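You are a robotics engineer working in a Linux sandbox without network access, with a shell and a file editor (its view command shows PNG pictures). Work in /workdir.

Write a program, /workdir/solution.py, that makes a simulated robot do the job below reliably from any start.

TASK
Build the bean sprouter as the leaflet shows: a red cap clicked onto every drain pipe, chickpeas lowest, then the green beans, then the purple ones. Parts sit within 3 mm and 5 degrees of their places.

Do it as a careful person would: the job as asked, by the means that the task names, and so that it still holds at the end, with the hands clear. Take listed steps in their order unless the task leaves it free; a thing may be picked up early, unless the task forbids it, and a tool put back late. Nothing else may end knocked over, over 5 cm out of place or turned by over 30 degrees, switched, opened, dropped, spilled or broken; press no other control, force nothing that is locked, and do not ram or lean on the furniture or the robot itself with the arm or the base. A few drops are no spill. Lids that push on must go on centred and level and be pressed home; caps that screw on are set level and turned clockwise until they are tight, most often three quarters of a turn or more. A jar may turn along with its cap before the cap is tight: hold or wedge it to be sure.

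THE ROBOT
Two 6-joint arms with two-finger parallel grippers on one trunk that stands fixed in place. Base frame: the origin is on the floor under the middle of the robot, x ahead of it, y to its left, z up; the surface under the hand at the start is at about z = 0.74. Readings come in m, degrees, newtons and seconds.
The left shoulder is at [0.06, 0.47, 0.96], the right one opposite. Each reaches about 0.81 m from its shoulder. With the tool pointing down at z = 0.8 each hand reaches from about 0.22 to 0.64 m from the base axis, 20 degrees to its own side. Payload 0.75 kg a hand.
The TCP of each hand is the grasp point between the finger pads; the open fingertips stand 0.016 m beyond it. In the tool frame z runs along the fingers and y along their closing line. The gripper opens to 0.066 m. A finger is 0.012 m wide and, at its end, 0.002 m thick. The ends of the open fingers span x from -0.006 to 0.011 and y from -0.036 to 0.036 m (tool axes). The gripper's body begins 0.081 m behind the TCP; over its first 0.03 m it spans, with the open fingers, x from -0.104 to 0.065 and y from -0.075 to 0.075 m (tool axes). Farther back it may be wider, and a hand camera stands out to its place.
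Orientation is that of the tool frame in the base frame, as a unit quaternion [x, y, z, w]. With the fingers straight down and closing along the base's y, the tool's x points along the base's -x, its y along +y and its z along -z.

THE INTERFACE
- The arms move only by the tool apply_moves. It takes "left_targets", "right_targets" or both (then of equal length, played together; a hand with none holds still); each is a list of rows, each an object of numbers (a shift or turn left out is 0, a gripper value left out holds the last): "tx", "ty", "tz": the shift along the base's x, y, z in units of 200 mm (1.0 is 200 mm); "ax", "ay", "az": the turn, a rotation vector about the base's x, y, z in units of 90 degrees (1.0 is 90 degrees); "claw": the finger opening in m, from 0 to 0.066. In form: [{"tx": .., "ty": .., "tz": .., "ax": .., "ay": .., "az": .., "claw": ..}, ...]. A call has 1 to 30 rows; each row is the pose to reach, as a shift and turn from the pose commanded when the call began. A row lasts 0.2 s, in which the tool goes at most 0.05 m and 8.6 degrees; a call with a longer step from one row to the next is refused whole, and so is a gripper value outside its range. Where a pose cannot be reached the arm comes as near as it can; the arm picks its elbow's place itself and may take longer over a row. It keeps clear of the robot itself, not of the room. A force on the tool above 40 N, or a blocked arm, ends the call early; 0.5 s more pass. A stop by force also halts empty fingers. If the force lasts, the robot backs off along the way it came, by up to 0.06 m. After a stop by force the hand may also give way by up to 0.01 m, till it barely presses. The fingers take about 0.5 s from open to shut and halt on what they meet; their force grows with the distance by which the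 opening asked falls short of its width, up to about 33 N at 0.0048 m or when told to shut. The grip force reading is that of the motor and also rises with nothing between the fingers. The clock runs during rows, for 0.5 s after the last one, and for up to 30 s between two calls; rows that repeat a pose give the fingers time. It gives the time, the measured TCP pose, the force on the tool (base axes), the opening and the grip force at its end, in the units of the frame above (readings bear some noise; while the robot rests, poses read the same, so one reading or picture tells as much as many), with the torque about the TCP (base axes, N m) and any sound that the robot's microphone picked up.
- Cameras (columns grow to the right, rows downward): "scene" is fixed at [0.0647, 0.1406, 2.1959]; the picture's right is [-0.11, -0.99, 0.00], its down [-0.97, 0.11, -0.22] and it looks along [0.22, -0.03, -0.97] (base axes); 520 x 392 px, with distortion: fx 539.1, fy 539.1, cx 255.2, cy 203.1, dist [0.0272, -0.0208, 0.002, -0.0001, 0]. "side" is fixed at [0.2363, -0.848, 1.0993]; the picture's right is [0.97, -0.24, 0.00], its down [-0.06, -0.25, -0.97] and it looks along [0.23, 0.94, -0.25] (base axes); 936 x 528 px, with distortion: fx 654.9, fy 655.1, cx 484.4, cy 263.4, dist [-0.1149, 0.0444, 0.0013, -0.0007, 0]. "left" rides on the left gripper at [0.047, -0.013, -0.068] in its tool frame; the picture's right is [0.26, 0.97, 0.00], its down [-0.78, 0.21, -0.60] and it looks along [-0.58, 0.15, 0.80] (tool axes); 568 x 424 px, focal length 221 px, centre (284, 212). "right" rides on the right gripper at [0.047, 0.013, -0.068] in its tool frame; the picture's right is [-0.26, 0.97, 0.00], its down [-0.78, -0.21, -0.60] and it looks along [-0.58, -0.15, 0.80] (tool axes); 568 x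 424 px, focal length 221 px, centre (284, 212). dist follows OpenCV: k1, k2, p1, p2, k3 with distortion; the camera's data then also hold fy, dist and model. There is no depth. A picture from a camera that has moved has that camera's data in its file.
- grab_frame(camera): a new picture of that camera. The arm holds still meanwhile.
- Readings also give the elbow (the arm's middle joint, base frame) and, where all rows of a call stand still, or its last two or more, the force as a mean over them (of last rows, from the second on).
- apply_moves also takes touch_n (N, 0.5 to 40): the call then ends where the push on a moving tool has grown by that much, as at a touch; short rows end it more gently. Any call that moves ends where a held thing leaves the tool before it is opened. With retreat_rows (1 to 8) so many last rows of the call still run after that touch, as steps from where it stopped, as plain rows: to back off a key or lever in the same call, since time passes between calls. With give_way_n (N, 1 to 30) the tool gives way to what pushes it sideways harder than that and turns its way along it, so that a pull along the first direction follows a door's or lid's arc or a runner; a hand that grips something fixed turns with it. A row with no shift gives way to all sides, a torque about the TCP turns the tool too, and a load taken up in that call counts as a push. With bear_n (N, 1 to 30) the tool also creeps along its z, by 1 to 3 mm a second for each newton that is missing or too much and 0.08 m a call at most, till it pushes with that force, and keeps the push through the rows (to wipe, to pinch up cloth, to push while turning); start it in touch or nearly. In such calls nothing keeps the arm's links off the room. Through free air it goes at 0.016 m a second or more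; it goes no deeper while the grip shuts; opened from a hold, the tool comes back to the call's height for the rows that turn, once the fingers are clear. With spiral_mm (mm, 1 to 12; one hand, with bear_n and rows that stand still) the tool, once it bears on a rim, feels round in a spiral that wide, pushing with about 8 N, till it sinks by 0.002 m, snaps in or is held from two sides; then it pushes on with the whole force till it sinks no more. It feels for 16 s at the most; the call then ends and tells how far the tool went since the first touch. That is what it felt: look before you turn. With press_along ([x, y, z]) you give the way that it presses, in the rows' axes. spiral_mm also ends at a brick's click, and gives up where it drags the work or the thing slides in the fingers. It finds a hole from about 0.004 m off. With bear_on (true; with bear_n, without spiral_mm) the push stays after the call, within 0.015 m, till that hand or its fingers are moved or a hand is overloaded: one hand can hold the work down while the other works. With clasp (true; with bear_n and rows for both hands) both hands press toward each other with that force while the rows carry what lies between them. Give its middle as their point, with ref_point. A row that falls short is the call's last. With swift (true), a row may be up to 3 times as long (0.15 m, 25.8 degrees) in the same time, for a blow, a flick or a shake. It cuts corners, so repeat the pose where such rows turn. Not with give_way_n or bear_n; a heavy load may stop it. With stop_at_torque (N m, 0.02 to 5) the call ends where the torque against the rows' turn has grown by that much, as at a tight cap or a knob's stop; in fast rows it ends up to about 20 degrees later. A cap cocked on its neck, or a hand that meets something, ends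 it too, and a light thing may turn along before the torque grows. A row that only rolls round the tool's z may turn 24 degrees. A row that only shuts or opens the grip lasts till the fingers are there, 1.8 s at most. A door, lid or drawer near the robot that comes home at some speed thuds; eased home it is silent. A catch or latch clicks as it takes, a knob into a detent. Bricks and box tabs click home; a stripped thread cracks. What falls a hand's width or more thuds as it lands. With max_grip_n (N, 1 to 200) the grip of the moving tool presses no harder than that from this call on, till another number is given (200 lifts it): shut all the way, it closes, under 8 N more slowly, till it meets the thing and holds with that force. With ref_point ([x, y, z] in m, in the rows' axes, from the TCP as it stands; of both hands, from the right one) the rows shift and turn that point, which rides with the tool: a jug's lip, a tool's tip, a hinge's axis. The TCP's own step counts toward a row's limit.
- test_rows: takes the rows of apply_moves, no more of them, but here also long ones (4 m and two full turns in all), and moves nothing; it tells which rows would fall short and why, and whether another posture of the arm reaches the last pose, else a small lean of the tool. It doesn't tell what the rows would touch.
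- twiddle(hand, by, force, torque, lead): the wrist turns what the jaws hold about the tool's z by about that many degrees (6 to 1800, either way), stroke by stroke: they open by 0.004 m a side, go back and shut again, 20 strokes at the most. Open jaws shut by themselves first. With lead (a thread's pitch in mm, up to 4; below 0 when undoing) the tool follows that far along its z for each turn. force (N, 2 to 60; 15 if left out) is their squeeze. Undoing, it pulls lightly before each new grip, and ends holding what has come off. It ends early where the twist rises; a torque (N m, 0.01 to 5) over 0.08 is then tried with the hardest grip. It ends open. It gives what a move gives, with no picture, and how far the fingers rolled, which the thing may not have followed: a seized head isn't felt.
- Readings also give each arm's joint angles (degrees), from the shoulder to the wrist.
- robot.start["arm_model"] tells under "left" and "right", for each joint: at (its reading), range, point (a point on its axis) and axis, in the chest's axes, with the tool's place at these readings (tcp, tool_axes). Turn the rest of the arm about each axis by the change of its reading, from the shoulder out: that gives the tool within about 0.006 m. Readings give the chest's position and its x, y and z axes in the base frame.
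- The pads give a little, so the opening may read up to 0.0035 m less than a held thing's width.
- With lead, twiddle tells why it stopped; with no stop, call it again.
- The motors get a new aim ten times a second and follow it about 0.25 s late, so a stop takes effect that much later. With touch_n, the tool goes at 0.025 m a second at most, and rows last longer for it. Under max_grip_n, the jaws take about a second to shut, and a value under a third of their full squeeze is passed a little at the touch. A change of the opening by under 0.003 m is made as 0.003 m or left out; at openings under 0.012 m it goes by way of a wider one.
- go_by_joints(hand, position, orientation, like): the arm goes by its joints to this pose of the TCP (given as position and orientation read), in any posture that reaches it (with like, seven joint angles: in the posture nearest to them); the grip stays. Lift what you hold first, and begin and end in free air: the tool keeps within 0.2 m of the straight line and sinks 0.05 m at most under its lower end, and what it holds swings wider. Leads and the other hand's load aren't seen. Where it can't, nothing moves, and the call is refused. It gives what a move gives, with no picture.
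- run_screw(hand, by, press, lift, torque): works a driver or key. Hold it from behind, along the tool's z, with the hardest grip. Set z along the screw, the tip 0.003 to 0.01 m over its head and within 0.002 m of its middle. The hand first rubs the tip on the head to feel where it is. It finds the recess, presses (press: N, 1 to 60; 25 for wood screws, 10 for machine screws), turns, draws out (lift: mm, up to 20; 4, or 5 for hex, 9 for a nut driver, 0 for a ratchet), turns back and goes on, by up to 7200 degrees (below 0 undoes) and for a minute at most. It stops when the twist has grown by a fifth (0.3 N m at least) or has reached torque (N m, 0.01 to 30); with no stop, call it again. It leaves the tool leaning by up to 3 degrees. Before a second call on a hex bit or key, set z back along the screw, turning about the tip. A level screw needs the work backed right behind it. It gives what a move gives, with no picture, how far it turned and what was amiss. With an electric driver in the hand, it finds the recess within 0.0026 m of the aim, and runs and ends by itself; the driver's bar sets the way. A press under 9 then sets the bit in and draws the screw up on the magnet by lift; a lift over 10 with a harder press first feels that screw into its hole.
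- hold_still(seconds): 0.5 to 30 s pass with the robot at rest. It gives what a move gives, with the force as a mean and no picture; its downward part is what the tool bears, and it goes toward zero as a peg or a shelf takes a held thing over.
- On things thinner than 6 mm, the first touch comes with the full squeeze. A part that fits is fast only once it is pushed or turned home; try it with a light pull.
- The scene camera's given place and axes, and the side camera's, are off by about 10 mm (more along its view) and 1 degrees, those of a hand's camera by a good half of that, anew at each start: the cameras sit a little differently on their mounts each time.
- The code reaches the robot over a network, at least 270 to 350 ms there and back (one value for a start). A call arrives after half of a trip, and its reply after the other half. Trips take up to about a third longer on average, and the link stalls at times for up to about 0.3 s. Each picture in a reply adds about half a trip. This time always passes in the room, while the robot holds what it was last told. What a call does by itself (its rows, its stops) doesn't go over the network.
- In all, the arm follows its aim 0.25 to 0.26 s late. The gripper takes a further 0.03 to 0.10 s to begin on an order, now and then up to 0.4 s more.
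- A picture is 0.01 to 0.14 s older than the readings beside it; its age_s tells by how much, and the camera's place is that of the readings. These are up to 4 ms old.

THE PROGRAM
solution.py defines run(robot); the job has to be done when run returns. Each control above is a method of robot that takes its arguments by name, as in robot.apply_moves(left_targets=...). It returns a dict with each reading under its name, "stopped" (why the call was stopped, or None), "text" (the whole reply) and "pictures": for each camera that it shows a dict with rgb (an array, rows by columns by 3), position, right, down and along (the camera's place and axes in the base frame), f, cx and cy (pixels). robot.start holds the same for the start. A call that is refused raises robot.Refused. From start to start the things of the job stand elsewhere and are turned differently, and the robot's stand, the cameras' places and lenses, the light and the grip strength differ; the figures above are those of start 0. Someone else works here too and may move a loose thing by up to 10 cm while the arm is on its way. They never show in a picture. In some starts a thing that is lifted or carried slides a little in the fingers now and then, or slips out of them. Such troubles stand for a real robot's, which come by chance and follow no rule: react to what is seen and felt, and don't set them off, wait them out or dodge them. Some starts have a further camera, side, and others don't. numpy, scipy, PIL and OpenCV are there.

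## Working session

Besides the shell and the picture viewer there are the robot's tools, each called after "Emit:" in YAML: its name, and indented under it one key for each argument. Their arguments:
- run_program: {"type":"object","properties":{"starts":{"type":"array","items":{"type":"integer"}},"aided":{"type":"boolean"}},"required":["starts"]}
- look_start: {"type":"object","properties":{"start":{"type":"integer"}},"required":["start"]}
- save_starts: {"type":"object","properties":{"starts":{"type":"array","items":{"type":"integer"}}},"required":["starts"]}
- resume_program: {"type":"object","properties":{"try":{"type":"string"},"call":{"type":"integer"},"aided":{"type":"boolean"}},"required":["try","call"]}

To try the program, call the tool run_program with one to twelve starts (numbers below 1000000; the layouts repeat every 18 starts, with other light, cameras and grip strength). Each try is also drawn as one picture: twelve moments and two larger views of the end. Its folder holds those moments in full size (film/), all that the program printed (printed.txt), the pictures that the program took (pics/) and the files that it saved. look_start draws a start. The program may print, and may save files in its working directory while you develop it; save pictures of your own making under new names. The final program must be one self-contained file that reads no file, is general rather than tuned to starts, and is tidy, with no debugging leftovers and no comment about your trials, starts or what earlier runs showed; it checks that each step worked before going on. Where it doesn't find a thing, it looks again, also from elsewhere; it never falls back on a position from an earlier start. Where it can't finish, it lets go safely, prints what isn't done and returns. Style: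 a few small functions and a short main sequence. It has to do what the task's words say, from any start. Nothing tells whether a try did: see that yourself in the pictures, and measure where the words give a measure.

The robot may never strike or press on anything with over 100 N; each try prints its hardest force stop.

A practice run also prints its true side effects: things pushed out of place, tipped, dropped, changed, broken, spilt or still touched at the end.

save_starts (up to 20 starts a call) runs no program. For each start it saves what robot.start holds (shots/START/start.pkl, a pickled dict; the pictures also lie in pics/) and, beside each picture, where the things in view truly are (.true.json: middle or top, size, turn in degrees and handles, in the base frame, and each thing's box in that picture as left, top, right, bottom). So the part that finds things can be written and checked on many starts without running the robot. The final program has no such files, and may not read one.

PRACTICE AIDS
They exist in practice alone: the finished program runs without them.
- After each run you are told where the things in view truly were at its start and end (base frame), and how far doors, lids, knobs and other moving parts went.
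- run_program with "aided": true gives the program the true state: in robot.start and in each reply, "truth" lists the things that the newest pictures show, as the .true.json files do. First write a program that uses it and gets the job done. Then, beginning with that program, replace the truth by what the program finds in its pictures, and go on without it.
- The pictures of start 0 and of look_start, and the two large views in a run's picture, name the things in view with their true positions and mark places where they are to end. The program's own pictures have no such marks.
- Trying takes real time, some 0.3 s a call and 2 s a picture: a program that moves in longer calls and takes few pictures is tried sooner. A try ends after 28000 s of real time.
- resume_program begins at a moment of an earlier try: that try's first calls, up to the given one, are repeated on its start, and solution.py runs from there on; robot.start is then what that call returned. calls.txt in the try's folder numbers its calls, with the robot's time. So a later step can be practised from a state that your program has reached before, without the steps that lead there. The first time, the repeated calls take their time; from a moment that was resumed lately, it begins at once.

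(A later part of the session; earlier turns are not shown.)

```bash
cd /workdir && wc -l src/* && cat src/i_task.py
```

```text
  189 src/a_head.py
  195 src/b_view.py
   99 src/c_cap.py
   37 src/d_survey.py
  184 src/e_arm.py
  202 src/f_plan.py
  106 src/g_look.py
  154 src/h_hand.py
  323 src/i_task.py
 1489 total


# ---------------------------------------------------------------- the job

STEPS = ["base", "tier", "cap", "chickpeas", "tier", "cap", "green beans",
         "tier", "cap", "purple beans", "tank", "cap", "lid"]
ON_RIM = {"base": 39, "tier": 38, "tank": 38}
UPRIGHT = 0.7 * DEG
INSIDE = "cap", "chickpeas", "green beans", "purple beans"


def flat_spots(bench, part, room):
    """Places where the part stands flat on the table or a board, with some room around it."""
    spots, radius = flat_grid((0.26, -0.5), (0.6, 0.5), 0.005).reshape(-1, 3), part.shape.radius * MM
    spots[:, 2] = bench.level(spots)
    near_edge = origin(np.mean(bench.boards, 0))[0] - BOARD_HALF[0]
    free = (abs(bench.over_boards(spots)) > radius + 0.015) & (spots[:, 0] > near_edge + radius - 0.025)
    free &= (norm(spots[:, None] - bench.pegs).min(1) > radius + 0.025) & (bench.likely(spots) > 0.95)
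    for other in bench.loose + bench.stack:
        if other is not part:
            free &= norm((spots - other.middle)[:, :2]) > radius + other.shape.radius * MM + room
    return spots[free]


def seat_for(bench, kind):
    """Where the next part is to end on the stack."""
    rise = 4 if kind in INSIDE else ON_RIM[bench.bowl.kind]
    return Part(kind, bench.bowl.foot + rise * MM * Z, Z)


def seated(bench, part):
    off = part.middle - seat_for(bench, part.kind).middle
    if part.kind == "cap":
        return norm(off[:2]) < 5 * MM and part.lean < 10 * DEG
    return norm(off[:2]) < 6 * MM and abs(off[2]) < 4.5 * MM and part.lean < 2.1 * DEG


def resting(kind, leans):
    """Poses in which a part that leans by these angles hangs just over a spot."""
    shape, leans = SHAPES[kind], np.array(leans) * DEG
    heights = shape.height / 2 * abs(np.cos(leans)) + shape.radius * abs(np.sin(leans)) + 0.5
    return shift(np.outer(heights * MM, Z)) @ spin(Y, leans) @ shift(-shape.height / 2 * MM * Z)


def halfway_spots(bench, part, giver):
    """A few free spots that suit the giving arm, as poses, with the costs of going on from there."""
    spots, seat = flat_spots(bench, part, 0.02), seat_for(bench, part.kind)
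    room = np.min([other.distance(spots) for other in bench.loose + bench.stack if other is not part], 0)
    costs, chosen = (giver.reach(spots) / 0.62) ** 8 + np.exp(1 - room / 0.04), []
    for taker in bench.arms * 4:
        further = np.array([costs + (taker.reach(spots) / 0.52) ** 8]
                           + [np.where(norm(spots - spots[other]) < 0.04, np.inf, 0) for other in chosen])
        if taker.reach(seat.foot) < 0.68 and np.isfinite(further.sum(0)).any():
            chosen.append(further.sum(0).argmin())
    if not chosen:
        raise Failed(f"no free spot for the {part.kind}")
    onward = [plan_grasp(bench, Part(part.kind, spot, Z), seat.frame @ ring(36), 0)[0] for spot in spots[chosen]]
    costs = onward + costs[chosen] / 4
    return product(shift(spots[chosen]), ring(24)), np.repeat(costs - costs.min(), 24)


def halfway_berths(bench, part, giver):
    """Sets of berths on the way to the stack, with costs: first standing, then (a cap) lying handily."""
    spots, costs = halfway_spots(bench, part, giver)
    leans = np.array([0, 8, 16] if part.kind == "cap" else [0])
    yield product(spots, resting(part.kind, leans), ring(2)), np.add.outer(costs, (leans / 14) ** 2).repeat(2)
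    if part.kind == "cap":
        holds = product(spots, shift(0.022 * Z), [downward(40), spin(Z, np.pi) @ downward(-40)])
        ease = strain(giver, holds) + bench.crowding(holds, hand_points(0.03), part)
        costs, leans = costs + 2 * ease.reshape(-1, 2).min(1), np.array([90, 105, 120])
        berths = product(spots, spin(Z, np.pi), resting("cap", leans), ring(2))
        yield berths, np.add.outer(costs, ((leans - 90) / 25) ** 2).repeat(2)


def set_aside(arm, bench, berths, costs):
    berth, pose = hover(arm, bench, berths, costs, 20 * MM)
    with suppress(Failed):
        measure_held(arm, arm.look(), 1.5 * MM)
    pose = aligned(arm, pose, berth)
    arm.slide(shift(8 * MM * Z) @ pose)
    arm.slide(pose, 4 * MM, learn=False)
    return release(arm, bench)


def relay(bench, part):
    """Moves the part to a free spot: a cap onto its mouth, or, where that is far harder, to be stood up next."""
    plan, limit = None, WORST
    for berths, costs in halfway_berths(bench, part, bench.nearest(part)):
        cost, arm, pose = plan_grasp(bench, part, berths, costs, limit)
        if arm:
            plan, limit = (arm, pose, berths, costs), cost - 3
    if plan is None:
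        raise Failed(f"no way to take the {part.kind}")
    arm, pose, berths, costs = plan
    pick(arm, bench, part, pose)
    return arm, set_aside(arm, bench, berths, costs)


def move_stack(bench, bowl):
    """Puts the stack under its uppermost bowl as that has been seen."""
    move = (bowl.top - bench.bowl.top) * [1, 1, 0]
    for part in bench.stack:
        part.foot = part.foot + move


def sight_stack(bench, arm=None):
    """Looks where the stack stands, if need be all around its last place."""
    for within in (4 * MM, 0.11, 4 * MM):
        bowl = replace(bench.bowl)
        if locate(bench, bowl, within, arm, UPRIGHT) and abs(bowl.foot - bench.bowl.foot)[2] < 8 * MM:
            move_stack(bench, bowl)
            if within < 0.01:
                return
    raise Failed("the stack is not to be found")


def line_up(arm, bench):
    """Sees the held part and the bowl below it in one picture; tells whether nothing is amiss with the bowl."""
    view = arm.look()
    held = measure_held(arm, view, 1.5 * MM)
    rim = bench.bowl.outline(36)[0][:1]
    if np.mean(view.sees(view.project(rim)) & ~held.hides(rim, view.eye)) < 0.4:
        return True
    bowl = fit_round(view, bench.bowl, (2.5 * MM, 1.5 * MM, UPRIGHT), held)
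    if bowl.quality > GOOD:
        move_stack(bench, bowl)
    return bowl.quality > GOOD


def approach(arm, bench):
    """Holds the part over the stack, which is sighted anew if it does not show; gives the pose for the seat."""
    kind, bench.visited = arm.held.kind, True
    for sighted in (False, True):
        _, pose = hover(arm, bench, seat_for(bench, kind).frame @ ring(36), 0, (32 if kind in INSIDE else 42) * MM)
        if line_up(arm, bench) or sighted:
            return aligned(arm, pose, seat_for(bench, kind))
        sight_stack(bench, arm)


def push_on(arm, bench):
    """Lowers the held cap until it slips over the pipe, then pushes until it clicks; gives the seat's pose."""
    for _ in range(4):
        pose = approach(arm, bench)
        arm.slide(shift(19 * MM * Z) @ pose)
        arm.slide(shift(4 * MM * Z) @ pose, 3 * MM, learn=False)
        if origin(arm.pose)[2] < origin(pose)[2] + 9 * MM:
            arm.press(pose, (12, 18, 22))
            return pose
        arm.slide(shift(32 * MM * Z) @ pose)
    raise Failed("the cap does not go over the pipe")


def lower_in(arm, bench):
    """Lowers the held part with a wobble that lets it find its seat; gives the seat's pose."""
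    inside, pose = arm.held.kind in INSIDE, approach(arm, bench)
    arm.settle(shift((22 if inside else 10) * MM * Z) @ pose, 1.5 * MM)
    arm.nestle(shift(-1 * MM * Z) @ pose, (0.4 if inside else 0.9) * DEG)
    return pose


def mount(arm, bench):
    """Puts the held part in its seat, takes back what the arm has strayed sideways under the push, and lets go."""
    pose = push_on(arm, bench) if arm.held.kind == "cap" else lower_in(arm, bench)
    strayed = (origin(arm.pose) - origin(pose)) * [1, 1, 0]
    if norm(strayed) > 0.8 * MM:
        arm.nestle(shift(-strayed) @ arm.pose, 0.4 * DEG)
    return release(arm, bench, SNUG)


def press_home(arm, bench, cap):
    """Presses on the cap's top with the shut fingers until it clicks."""
    tilts = np.array([0, 10, -10, 20, -20, 30, -30])
    tips = downward(tilts) @ shift(np.outer(np.sign(tilts) * -4 * MM, X) - TIP * Z)
    poses = product(shift(cap.top + 2 * MM * Z), ring(24), tips)
    pose = choose(arm, bench, poses, np.tile((tilts / 20) ** 2, 24), hand_points(0), cap)[1]
    arm.claw = 0.0
    travel(arm, bench, None if pose is None else shift(0.04 * Z) @ pose)
    arm.settle(shift(6 * MM * Z) @ pose, 1 * MM)
    arm.slide(pose, 3 * MM, learn=False)
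    arm.press(shift(-2 * MM * Z) @ pose, (25, 35, 45, 55))
    arm.slide(shift(LIFT * Z) @ arm.pose)


def clicked(bench):
    return any(arm.snapped for arm in bench.arms)


def install(bench, part):
    """Moves the part, by way of free spots where it must, until it is seen seated or is heard to click."""
    arm, limit = None, 2 if part.kind == "cap" else WORST
    for _ in range(8):
        if part.kind == "cap" and seated(bench, part) and not clicked(bench):
            press_home(arm or bench.nearest(part), bench, part)
        if clicked(bench) if part.kind == "cap" else seated(bench, part):
            return part
        handy = part.lean < 30 * DEG and not bench.on_stack(part)
        _, arm, pose = plan_grasp(bench, part, seat_for(bench, part.kind).frame @ ring(36), 0, limit * handy)
        if arm:
            sight_stack(bench, arm)
            pick(arm, bench, part, pose)
            part = mount(arm, bench)
            there = part.kind == "cap" or locate(bench, part, 5 * MM, arm) or locate(bench, part, 0.04, arm)
        else:
            limit += 2 * handy
            arm, part = relay(bench, part)
            there = locate(bench, part, 0.04)
        if not there:
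            raise Failed(f"the {part.kind} is not where it was set down")
    raise Failed(f"the {part.kind} does not sit in its place")


def set_up(bench, base):
    """Brings the base to the spot on the table that both arms reach best."""
    sites = np.r_[flat_spots(bench, base, 0.012), [base.foot]]
    sites = sites[sites[:, 2] < TABLE + 6 * MM]
    site = sites[np.max([arm.reach(sites) for arm in bench.arms], 0).argmin()]
    for _ in range(3):
        if norm((base.foot - site)[:2]) < 0.02 and base.lean < 3 * DEG:
            return base
        arm, base = drag(bench, base, site)
        if not locate(bench, base, 0.04, arm):
            break
    raise Failed("the base is not where it was taken")


def overviews(bench):
    """Pictures of the table: two from the scene camera, then some from high over each side."""
    yield from (scene_view(bench) for _ in range(2))
    for arm in bench.arms:
        for x in (0.3, 0.42):
            travel(arm, bench, shift([x, 0.27 * arm.sign, 1.03]) @ downward(0))
            yield arm.look()


def find_on_stack(bench, kind):
    """A part of the kind that a failed try has left on the stack, or None."""
    seat = seat_for(bench, kind)
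    part = replace(seat)
    bench.loose = [other for other in bench.loose if not bench.on_stack(other)]
    if clicked(bench) or locate(bench, part, 0.045) and part.foot[2] > seat.foot[2] - 8 * MM:
        bench.loose.append(part)
        return part
    sight_stack(bench)
    return None


def find(bench, kind, attempt):
    """A loose part of the kind, seen from close by: the nearest to the stack, in later attempts another."""
    middle = bench.bowl.foot if bench.stack else origin(np.mean(bench.boards, 0))
    for number, view in enumerate(overviews(bench)):
        spotted = spot_parts(view, bench, STEPS[len(bench.stack):] if view.joints is None else [kind])
        known = [] if view.joints is None else bench.loose
        bench.loose = spotted + [old for old in known if all(norm(old.foot - new.foot) > 0.03 for new in spotted)]
        parts = sorted((part for part in spotted if part.kind == kind),
                       key=lambda part: norm(part.foot - middle) - part.quality)
        for part in np.roll(parts, -(attempt // 2))[:number + 1]:
            if locate(bench, part, 0.03):
                return part
            bench.loose.remove(part)
    raise Failed(f"no {kind} is to be found")


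def let_go(arm, bench):
    """After trouble: draws the hand up, sets down what it still holds and opens it."""
    if not gripping(arm) or not bench.stack:
        arm.held = None
        arm.grip(min(arm.width + 0.012, OPEN))
    with suppress(Failed):
        arm.slide(shift(0.04 * Z) @ arm.pose)
    for berths, costs in halfway_berths(bench, arm.held.moved(arm.pose), arm) if arm.held else ():
        with suppress(Failed):
            return set_aside(arm, bench, berths, costs)
    arm.held = None


def record(bench, part):
    """Counts a part that is in its place to the stack."""
    bench.loose.remove(part)
    bench.stack.append(seat_for(bench, part.kind) if bench.stack else Part("base", np.r_[part.top[:2], TABLE], Z))
    bench.bowl.capped |= part.kind == "cap"
    bench.snags, bench.visited = [], False
    for arm in bench.arms:
        arm.snapped = False


def add(bench, kind):
    """Adds a part of the kind to the stack, starting over when something goes wrong."""
    for attempt in range(6):
        try:
            suspect = bench.stack and (bench.visited or attempt > 1)
            part = suspect and find_on_stack(bench, kind) or find(bench, kind, attempt)
            return record(bench, install(bench, part) if bench.stack else set_up(bench, part))
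        except (Failed, bench.robot.Refused) as trouble:
            print(f"{kind}: {trouble}")
            for arm in bench.arms:
                if not arm.parked:
                    let_go(arm, bench)
    raise Failed(f"the {kind} could not be put in")


def get_ready(bench):
    for arm in bench.arms:
        arm.park()
    scene = scene_view(bench)
    bench.boards = list(find_boards(scene))
    bench.loose = spot_parts(scene, bench, STEPS)
    calibrate(bench, scene)
    scene.pose = scene.pose @ displacement(bench.scene_flaws)
    bench.boards = list(find_boards(scene))
    bench.loose = spot_parts(scene, bench, STEPS)


def run(robot):
    bench = Bench(robot)
    try:
        get_ready(bench)
        for kind in STEPS:
            add(bench, kind)
    except (Failed, robot.Refused) as trouble:
        print(f"Stopped, as {trouble}. Not done: {', '.join(STEPS[len(bench.stack):])}.")
    for arm in bench.arms:
        with suppress(Failed, robot.Refused):
            put_away(arm, bench)
```

```bash
cd /workdir && cat src/h_hand.py
```

```text
# ---------------------------------------------------------------- picking and placing

@dataclass
class Grip:
    """Where a part is pinched (r, z), how far from the fingertips, and how thick it is there, in mm."""
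    r: float
    z: float
    pad: float
    width: float
    play: float


WALL, HUB = Grip(54.5, 32, 12, 3, 24), Grip(0, 23, 6, 30, 14)
GRIPS = {"base": WALL, "tier": WALL, "tank": WALL, "chickpeas": HUB, "green beans": HUB, "purple beans": HUB,
         "lid": Grip(0, 29, 8, 26, 16), "cap": Grip(0, 16, 7, 18, 12)}
SNUG = 0.55
TILTS = 0, 10, -10, 20, -20, 28, -28, 35, -35, 42, -42, 47


def hold(tilt, pad):
    """The tool's pose for pinching a point some way from the fingertips."""
    return downward(tilt) @ shift((pad * MM - TIP) * Z)


def grasps(part):
    """Sets of tool poses that hold the part in one way each, with that way's cost."""
    grip, lying = GRIPS[part.kind], 30 * DEG < part.lean < 150 * DEG
    if part.kind == "cap" and part.lean > 30 * DEG:
        middle, pad = (13, 4.5) if lying else (10, 6)
        frames = part.frame @ shift(middle * MM * Z) @ spin(Y, -part.lean) @ ring(4 if lying else 24)
        sets = frames[:, None] if lying else [frames]
    else:
        frames, pad = part.frame @ ring(36) @ shift(np.array([0, grip.r, grip.z]) * MM), grip.pad
        sets = [frames @ side for side in ring(2 if grip.r else 1)]
    yield from ((frames @ hold(tilt, pad), (tilt / 35) ** 2) for tilt in TILTS for frames in sets)
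    for off in flat_grid((-4, -4), (5, 5), 4).reshape(-1, 3) if part.kind == "cap" and lying else ():
        yield from ((frames @ shift(off * MM) @ hold(tilt, pad), 1.5) for frames in sets for tilt in (0, 20, -20))


def opening(held, share=1.0):
    """How far the fingers open for a part, given in the tool's frame; a cap may be pinched by its ends."""
    grip = GRIPS[held.kind]
    return (grip.width + share * grip.play + 6 * abs(held.axis[1])) * MM


def plan_landing(arm, bench, held, berths, costs, skip=None, limit=WORST):
    """The least cost and the tool's pose for setting a held part into one of the berths."""
    points, room = hand_points(opening(held, SNUG))
    return choose(arm, bench, berths @ inv(held.frame), costs, (points, room / 2), skip, limit=limit)


def plan_grasp(bench, part, berths, costs, limit=WORST):
    """The cost, arm and tool's pose for taking a part so that it can go into one of the berths."""
    best = WORST, None, None
    for arm in sorted(bench.arms, key=lambda arm: arm.reach(part.foot)):
        for poses, cost in grasps(part) if arm.reach(part.foot) < 0.85 else ():
            held = part.moved(inv(poses[0]))
            cost, pose = choose(arm, bench, poses, cost, hand_points(opening(held)), part, limit=limit)
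            if cost < limit:
                cost += plan_landing(arm, bench, held, berths, costs, part, limit - cost)[0]
            if cost < limit:
                limit, best = cost, (cost, arm, pose)
    return best


def gripping(arm):
    return arm.held is not None and 0.2 * GRIPS[arm.held.kind].width < arm.width / MM < GRIPS[arm.held.kind].width + 9


def fit_held(view, guess, spread):
    if guess.kind == "cap":
        return fit_cap(view, cap_edge(view, guess.middle), guess, np.r_[[spread] * 3, [spread / 0.02] * 2])[0]
    return fit_round(view, guess, (spread, spread, spread / 0.06))


def measure_held(arm, view, doubt):
    """Finds how the part sits in the fingers, where it may have slid; gives it as it stands in the room."""
    guess = arm.held.moved(arm.pose)
    fit, slid = fit_held(view, guess, doubt), fit_held(view, guess, 3 * doubt)
    if fit.quality < FAIR or slid.quality > fit.quality + (0.25 if guess.kind == "cap" else 0.03):
        fit = slid
    if fit.quality < FAIR or not gripping(arm):
        raise Failed(f"the {guess.kind} is not in the hand")
    arm.held = fit.moved(inv(arm.pose))
    return fit


def pinch(arm, bench, part, pose):
    """Checks from above that the part is still there and takes hold of it with the tool at the pose."""
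    arm.claw, planned = OPEN, replace(part)
    travel(arm, bench, shift(LIFT * Z) @ pose)
    if not refit(arm, bench, part, 3 * MM, 3 * DEG) or angle(part.axis, planned.axis) > 20 * DEG:
        raise Failed(f"the {part.kind} has moved")
    arm.claw, pose = opening(planned.moved(inv(pose))), planned.onto(part) @ pose
    arm.slide(shift(0.02 * Z) @ pose)
    arm.settle(shift(0.02 * Z) @ pose, 2.5 * MM)
    arm.slide(pose, 6 * MM)
    if origin(arm.pose)[2] > origin(pose)[2] + 5 * MM:
        bench.snags.extend(carry(pose, TIP * Z + np.outer([0.5, -0.5], Y) * arm.claw))
        raise Failed(f"the fingers do not get down to the {part.kind}")
    arm.settle(pose, 1.5 * MM)
    arm.grip(0.0)
    arm.held = part.moved(inv(arm.pose))
    bench.loose.remove(part)


def pick(arm, bench, part, pose):
    pinch(arm, bench, part, pose)
    arm.slide(shift(LIFT * Z) @ arm.pose)
    measure_held(arm, arm.look(), 3 * MM)


def hover(arm, bench, berths, costs, height):
    """Brings the held part to a height over one of the berths; gives that berth and the tool's pose for it."""
    pose = plan_landing(arm, bench, arm.held, berths, costs)[1]
    if pose is None:
        raise Failed(f"no room to set the {arm.held.kind} down")
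    travel(arm, bench, shift(LIFT * Z) @ pose)
    arm.slide(shift(height * Z) @ pose)
    return arm.held.moved(pose), pose


def aligned(arm, pose, berth):
    """The tool's pose near the given one that puts the part, as it is now held, into the berth."""
    return arm.held.moved(pose).onto(berth) @ pose


def release(arm, bench, share=1.0):
    """Opens the fingers and draws them up; gives the part where it should now be."""
    part, wide, arm.held = arm.held.moved(arm.pose), opening(arm.held, share), None
    bench.loose.append(part)
    arm.grip(wide)
    arm.slide(shift(LIFT * Z) @ arm.pose)
    return part


def drag(bench, part, site):
    """Slides a part that is too heavy to lift at arm's length over the table to a site."""
    way, plans = shift(np.outer([0.3, 0.65, 1], site - part.foot)), []
    for arm in bench.arms:
        for poses, cost in grasps(part):
            hand = hand_points(opening(part.moved(inv(poses[0]))))
            cost += np.max([strain(arm, move @ poses) + bench.crowding(move @ poses, hand, part) for move in way], 0)
            plans.append((*choose(arm, bench, poses, cost, hand, part), arm))
    _, pose, arm = min(plans, key=lambda plan: plan[0])
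    if pose is None:
        raise Failed(f"no way to take the {part.kind}")
    pinch(arm, bench, part, pose)
    goal = part.onto(Part(part.kind, site, Z)) @ arm.pose
    arm.slide(shift((part.foot[2] - site[2] + 4 * MM) * Z) @ goal, learn=False)
    arm.slide(goal, learn=False)
    return arm, release(arm, bench)
```

```bash
cd /workdir && cat src/f_plan.py src/g_look.py
```

```text
# ---------------------------------------------------------------- planning

LEAFLET, TRUNK = 0.67, (0.175, 0.84)
CLUTTER = BOARD + 0.044
LIFT = 0.06
WORST = 7.0
PEGS = np.array([[-0.145, 0.08, 0], [-0.145, -0.08, 0]])


def block(counts, near, far):
    """Points that fill a block between two rectangles (z, x0, x1, y0, y1), in mm."""
    u, v, w = (share.ravel() for share in np.meshgrid(*(np.linspace(0, 1, n) for n in counts)))
    z, x0, x1, y0, y1 = (np.array(near) + w[:, None] * np.subtract(far, near)).T
    return np.c_[x0 + u * (x1 - x0), y0 + v * (y1 - y0), z] * MM


FINGER = np.r_[block((3, 2, 10), (16, -6, 6, 0, 2), (-42, -27, 27, 0, 26)),
               block((3, 2, 2), (-57, -27, 27, 0, 30), (-72, -27, 27, 0, 30))]
BODY = np.r_[block((4, 8, 2), (-72, -22, 22, -75, 75), (-98, -33, 33, -75, 75)),
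             block((2, 4, 2), (-70, 45, 65, -30, 30), (-95, 45, 65, -30, 30)),
             block((5, 3, 2), (-95, -105, -35, -22, 22), (-138, -112, -35, -22, 22)),
             block((3, 3, 4), (-125, -40, 40, -40, 40), (-235, -40, 40, -40, 40))]


def hand_points(opening, held=None):
    """The hand and what it holds as points in the tool frame, each with the room it needs."""
    finger = FINGER + opening / 2 * Y
    points = np.r_[finger, finger * [1, -1, 1], BODY]
    room = np.interp(-points[:, 2], [-TIP, 0.07], [1 * MM, 8 * MM])
    if held:
        rim = held.outline(16)[0].reshape(-1, 3)
        return np.r_[points, rim], np.r_[room, np.full(len(rim), 5 * MM)]
    return points, room


def outside(board, points):
    """How far the points lie outside a board's outline, seen from above."""
    return (abs(carry(inv(board), points)[..., :2]) - BOARD_HALF).max(-1)


class Bench:
    """The arms, and what is known to stand on the table: boards, loose parts and the stack.
    Within a step, `snags` are where fingertips did not get to, and `visited` is whether a part went over the stack."""

    def __init__(self, robot):
        self.robot, self.arms = robot, [Arm(robot, "left"), Arm(robot, "right")]
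        self.scene_flaws = np.zeros(6)
        self.boards, self.loose, self.stack = [], [], []
        self.snags, self.visited = [], False

    @property
    def pegs(self):
        return np.concatenate([carry(board, PEGS) for board in self.boards]) * [1, 1, 0] + (BOARD + 4 * MM) * Z

    @property
    def bowl(self):
        """The uppermost bowl of the stack."""
        return [part for part in self.stack if part.kind in BOWLS][-1]

    def nearest(self, part):
        return min(self.arms, key=lambda arm: arm.reach(part.foot))

    def on_stack(self, part):
        return norm((part.foot - self.bowl.foot)[:2]) < 0.06

    def over_boards(self, points):
        return np.min([outside(board, points) for board in self.boards], 0)

    def level(self, points):
        return np.where(self.over_boards(points) < 0, BOARD, TABLE)

    def levels(self, point):
        """The levels on which a small thing at the point may rest."""
        if self.stack and norm((point - self.bowl.foot)[:2]) < 52 * MM:
            return self.bowl.foot[2] + np.array([4, 11]) * MM
        return [TABLE, BOARD] if abs(self.over_boards(point)) < 15 * MM else [self.level(point)]

    def likely(self, points):
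        """How likely the job's things are at the points: on or between the boards, or not far off."""
        middle = shift(origin(np.mean(self.boards, 0)))
        away = np.minimum(self.over_boards(points), outside(middle, points)).clip(0)
        return np.exp(-(away / 0.15) ** 2 - ((points[..., 0] - middle[0, 3]).clip(0) / 0.23) ** 12)

    def behind_stack(self, view, points, room=0.03):
        """Whether the stack covers the points in a picture, or comes within some room of them."""
        covered = [norm((points - view.on_level(view.project(part.top), BOARD))[..., :2]) for part in self.stack]
        return np.min(covered + [norm(points) + 1], 0) < SHAPES["base"].radius * MM + room

    def gaps(self, points, skip=None, floor=TABLE):
        """The points' distances from the furniture (the first four rows) and from the parts near them."""
        x, z = points[..., 0], points[..., 2]
        gaps = [z - floor, np.maximum(self.over_boards(points), z - BOARD),
                LEAFLET + (z - TABLE) / 2 - x, np.maximum(x - TRUNK[0], z - TRUNK[1])]
        for part in self.loose + self.stack:
            near = (z < part.top[2] + 0.06) & (abs(x - part.foot[0]) < 0.11) & (abs(points[..., 1] - part.foot[1]) < 0.11)
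            if part is not skip and near.any():
                gaps.append(np.full_like(z, 0.1))
                gaps[-1][near] = part.distance(points[near])
        return np.array(gaps)

    def crowding(self, poses, hand, skip=None, floor=TABLE):
        """A cost for the hand coming close to things at each pose, endless where it touches."""
        points = carry(poses, hand[0])
        gaps = (self.gaps(points, skip, floor) - hand[1]).min(-1)
        tips = points[:, hand[0][:, 2] > 0]
        pegs = norm(tips[:, :, None] - self.pegs).min((1, 2)) - 9 * MM
        edges = np.where(tips[..., 2] < BOARD, self.over_boards(tips), 1).min(1) - 6 * MM
        near = np.exp(-np.r_[gaps[2:].clip(0), [1.5 * pegs, edges.clip(-6 * MM)]] / (6 * MM)).sum(0)
        near += sum(1.5 * (norm(tips - snag).min(1) < 4 * MM) for snag in self.snags)
        return np.where(gaps.min(0) > 0, near, np.inf)


def strain(arm, poses, lift=LIFT):
    """A cost for the arm nearing its joints' limits at the poses or above them, endless beyond the limits."""
    room = np.minimum(slack(arm.solve(poses)), slack(arm.solve(shift(lift * Z) @ poses)))
    return np.where(room > 0, np.exp(-abs(room) / (8 * DEG)), np.inf)


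def choose(arm, bench, poses, costs, hand, skip=None, floor=TABLE, limit=WORST):
    """The least cost and its pose among those that the arm reaches from above, touching nothing."""
    lowest = (poses[:, 2, :3] @ hand[0].T - hand[1]).min(1) + poses[:, 2, 3]
    costs = costs + strain(arm, poses, LIFT * (floor == TABLE)) + 0.05 * norm(arm.solve(poses) - arm.joints)
    costs[lowest < np.maximum(floor, bench.level(origin(poses)))] = np.inf
    order, best = np.argsort(costs), (np.inf, None)
    for batch in np.array_split(order, len(order) // 20 + 1)[:60]:
        if costs[batch[0]] >= limit:
            break
        totals = costs[batch] + bench.crowding(poses[batch], hand, skip, floor)
        if totals.min() < limit:
            limit, _ = best = totals.min(), poses[batch[totals.argmin()]]
    return best


def swing_over(arm, bench, goal):
    """Swings the hand to the joint angles, as high over the things as the way needs."""
    points, room = hand_points(arm.claw, arm.held)
    ends = arm.tool(np.array([arm.joints, goal]))
    for rise in np.arange(0, 0.3, 0.02):
        high = shift(np.outer(ends[:, 2, 3].min() + rise - ends[:, 2, 3], Z).clip(0)) @ ends
        high = arm.solve(high).clip(LOWEST, HIGHEST)
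        gaps = bench.gaps(carry(arm.tool(np.linspace(*high, 30)), points), floor=CLUTTER) - room
        if np.delete(gaps, 2, 0).min() > arm.doubt:
            break
    path = np.r_[np.linspace(arm.joints, high[0], 3)[1:], np.linspace(high[1], goal, 3)]
    path = path[abs(np.diff(np.r_[[arm.joints], path], axis=0)).max(1) > 1e-6]
    if len(path):
        arm.follow(path)


def put_away(arm, bench):
    if not arm.parked:
        arm.claw = OPEN
        swing_over(arm, bench, arm.home)
        arm.park()


def travel(arm, bench, goal):
    """Takes the hand to a pose while the other arm is out of the way."""
    if goal is None:
        raise Failed(f"the {arm.side} arm has no way to get there")
    for other in bench.arms:
        if other is not arm:
            put_away(other, bench)
    swing_over(arm, bench, arm.solve(goal))


def downward(tilts):
    """Turns of the tool: fingers down, then tilted about their closing line."""
    return spin(Y, np.pi - np.array(tilts) * DEG)


LOOKS = product(ring(24), downward([-20, 0, 15, 30]))


def viewpoint(arm, bench, part, turns, costs, distance=0.16):
    """A pose with one of the given turns from which the hand's camera sees the part well."""
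    view, lens = arm.views[bool(arm.held)], arm.lens(arm.flaws)
    across = flat_grid((-0.9, -0.7), (0.91, 0.3), 0.15).reshape(-1, 3)
    spots = carry(lens, np.concatenate([unit(across + Z) * distance * more for more in (1, 1.25, 1.6)]))
    far = np.repeat([0, 0.3, 0.8], len(across)) + 0.3 * np.tile(norm(across + 0.3 * Y), 3)
    poses = product(shift(part.middle), turns, shift(-spots))
    costs = np.add.outer(costs, far).ravel()
    fine = slack(arm.solve(poses)) > 0
    poses, costs = poses[fine], costs[fine]
    if not len(poses):
        return None
    rim = part.outline(12)[0][:2].reshape(-1, 3)
    rim = part.middle + (rim - part.middle) * (1 + 10 / part.shape.radius)
    local = carry(inv(poses), rim)
    seen = view.sees(view.pixels(carry(inv(lens), local)))
    if arm.held:
        seen &= ~arm.held.hides(local, origin(lens))
    eyes = origin(poses @ lens)
    for other in bench.loose + bench.stack:
        if other is not part and norm(other.foot - part.foot) < 0.15:
            seen &= ~other.hides(part.top[None], eyes[:, None])
    slant = angle(eyes - part.middle, Z)
    costs = costs + 4 * (1 - seen.mean(1)) + (slant / (50 * DEG)) ** 4
    points, room = hand_points(arm.claw, arm.held)
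    return choose(arm, bench, poses, costs, (points, room + arm.doubt), floor=CLUTTER)[1]


# ---------------------------------------------------------------- looking and calibrating

FLAWS = np.r_[[3 * DEG] * 6, [6 * MM] * 3, [0.6 * DEG] * 3, [10 * MM] * 3]
SCENE_FLAWS = np.r_[[12 * MM] * 3, [1 * DEG] * 3]
ATTITUDES = ((0, 0), (0, 25), (-80, 0), (80, 0), (40, 30), (-40, 30),
             (130, 15), (-130, 15), (0, -20), (0, 0), (60, 15), (-60, 15))


def displacement(flaws):
    return shift(flaws[:3]) @ turn(flaws[3:])


def scene_view(bench):
    for arm in bench.arms:
        put_away(arm, bench)
    picture = bench.robot.grab_frame(camera="scene")["pictures"]["scene"]
    return View(picture, camera_pose(picture) @ displacement(bench.scene_flaws)).balanced()


def sighting_misfit(arm, flaws, places, sightings):
    """How far the marks' places and upright axes are from where the arm saw them, in their usual errors."""
    marks, joints, ends = (np.array(column) for column in zip(*sightings))
    cameras = arm.camera(joints, flaws)
    middles, axes = np.einsum("nij,nkj->kni", cameras[:, :3, :3], ends)
    off = np.c_[(middles + origin(cameras) - places[marks]) / (0.6 * MM), axes[:, :2] / (0.5 * DEG)]
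    return off * 0.16 / norm(ends[:, :1])


def adjust(bench, scene, spotted, places, sightings):
    """Fits the flaws of both arms and of the scene camera to the sightings; gives the marks' places."""
    usual = np.r_[FLAWS, FLAWS, SCENE_FLAWS, [50 * MM, 50 * MM, 1.5 * MM] * len(places)]

    def unpack(values):
        left, right, camera, moves = np.split(values * usual, [15, 30, 36])
        return (left, right), camera, spotted + moves.reshape(-1, 3)

    def misfit(values):
        flaws, camera, places = unpack(values)
        offs = [scene.pixels(carry(inv(scene.pose @ displacement(camera)), places)) - scene.project(spotted)]
        offs += [sighting_misfit(arm, own, places, sightings[arm])
                 for arm, own in zip(bench.arms, flaws) if sightings[arm]]
        offs = [off / (1 + (off ** 2).mean(1, keepdims=True) / 4) ** 0.3 for off in offs]
        return np.concatenate([off.ravel() for off in offs] + [values])

    start = np.concatenate([arm.flaws for arm in bench.arms] + [bench.scene_flaws, (places - spotted).ravel()])
    flaws, bench.scene_flaws, places = unpack(least_squares(misfit, start / usual, ftol=1e-4).x)
    bench.arms[0].flaws, bench.arms[1].flaws = flaws
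    return places


def sight(arm, bench, mark, attitude, within):
    """Fits a mark from a pose near the given yaw and tilt; gives the fit in the camera's frame, or None."""
    ahead = mark.foot - arm.shoulder
    wanted = spin(Z, np.arctan2(ahead[1], ahead[0]) + attitude[0] * DEG) @ downward(attitude[1])
    travel(arm, bench, viewpoint(arm, bench, mark, LOOKS, 1.5 * norm(rotvec(LOOKS @ inv(wanted))), 0.17))
    view = arm.look()
    fit = find_round(view, mark, within, 6 * DEG)
    return fit.moved(inv(view.pose)) if fit.quality > GOOD else None


def calibrate(bench, scene):
    """Looks at the opaque round parts from many sides to learn where the hands truly are."""
    marks = [part for part in bench.loose if part.shape.tints]
    places = spotted = np.array([mark.middle for mark in marks])
    sightings = {arm: [] for arm in bench.arms}
    for arm, seen in sightings.items():
        near = np.argsort([arm.reach(mark.foot) - 0.2 * (mark.kind == "base") for mark in marks])[:3]
        for index, attitude in zip(np.resize(near, 30), ATTITUDES * 2):
            mark = marks[index].moved(shift(places[index] - spotted[index]))
            with suppress(Failed):
                fit = len(seen) < len(ATTITUDES) and sight(arm, bench, mark, attitude, 0.02 + 0.06 / (1 + len(seen)))
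                if fit:
                    seen.append((index, arm.joints, [fit.middle, fit.axis]))
                    places = adjust(bench, scene, spotted, places, sightings)
        if len(seen) < 6:
            raise Failed(f"the {arm.side} camera does not make out the parts")
        arm.doubt = 0.012


def refit(arm, bench, part, within, lean):
    """Fits the part in a new picture from where the hand is; tells whether it is there."""
    view = arm.look()
    if part.kind == "cap":
        fit = find_cap(view, part.middle, within + 10 * MM, bench.levels(part.middle))
    elif within > 0.01:
        fit = find_round(view, part, within, lean)
    else:
        fit = fit_round(view, part, (within, 2 * MM + 25 * MM * lean, lean))
    if fit is None or fit.quality < GOOD:
        return False
    part.foot, part.axis, part.quality = fit.foot, fit.axis, fit.quality
    return True


def locate(bench, part, within, arm=None, lean=7 * DEG):
    """Looks at the part with a hand's camera, if need be from several sides; tells whether it is there."""
    arm = arm or bench.nearest(part)
    arm.claw, costs = arm.claw if arm.held else OPEN, 0.3 * angle(LOOKS[:, :3, 2], -Z)
    for distance in (0.13, 0.16) if part.kind == "cap" else (0.16, 0.2):
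        travel(arm, bench, viewpoint(arm, bench, part, LOOKS, costs, distance))
        if refit(arm, bench, part, within, lean):
            return True
        costs = costs + (norm(rotvec(LOOKS @ inv(arm.pose))) < 60 * DEG)
    return False
```

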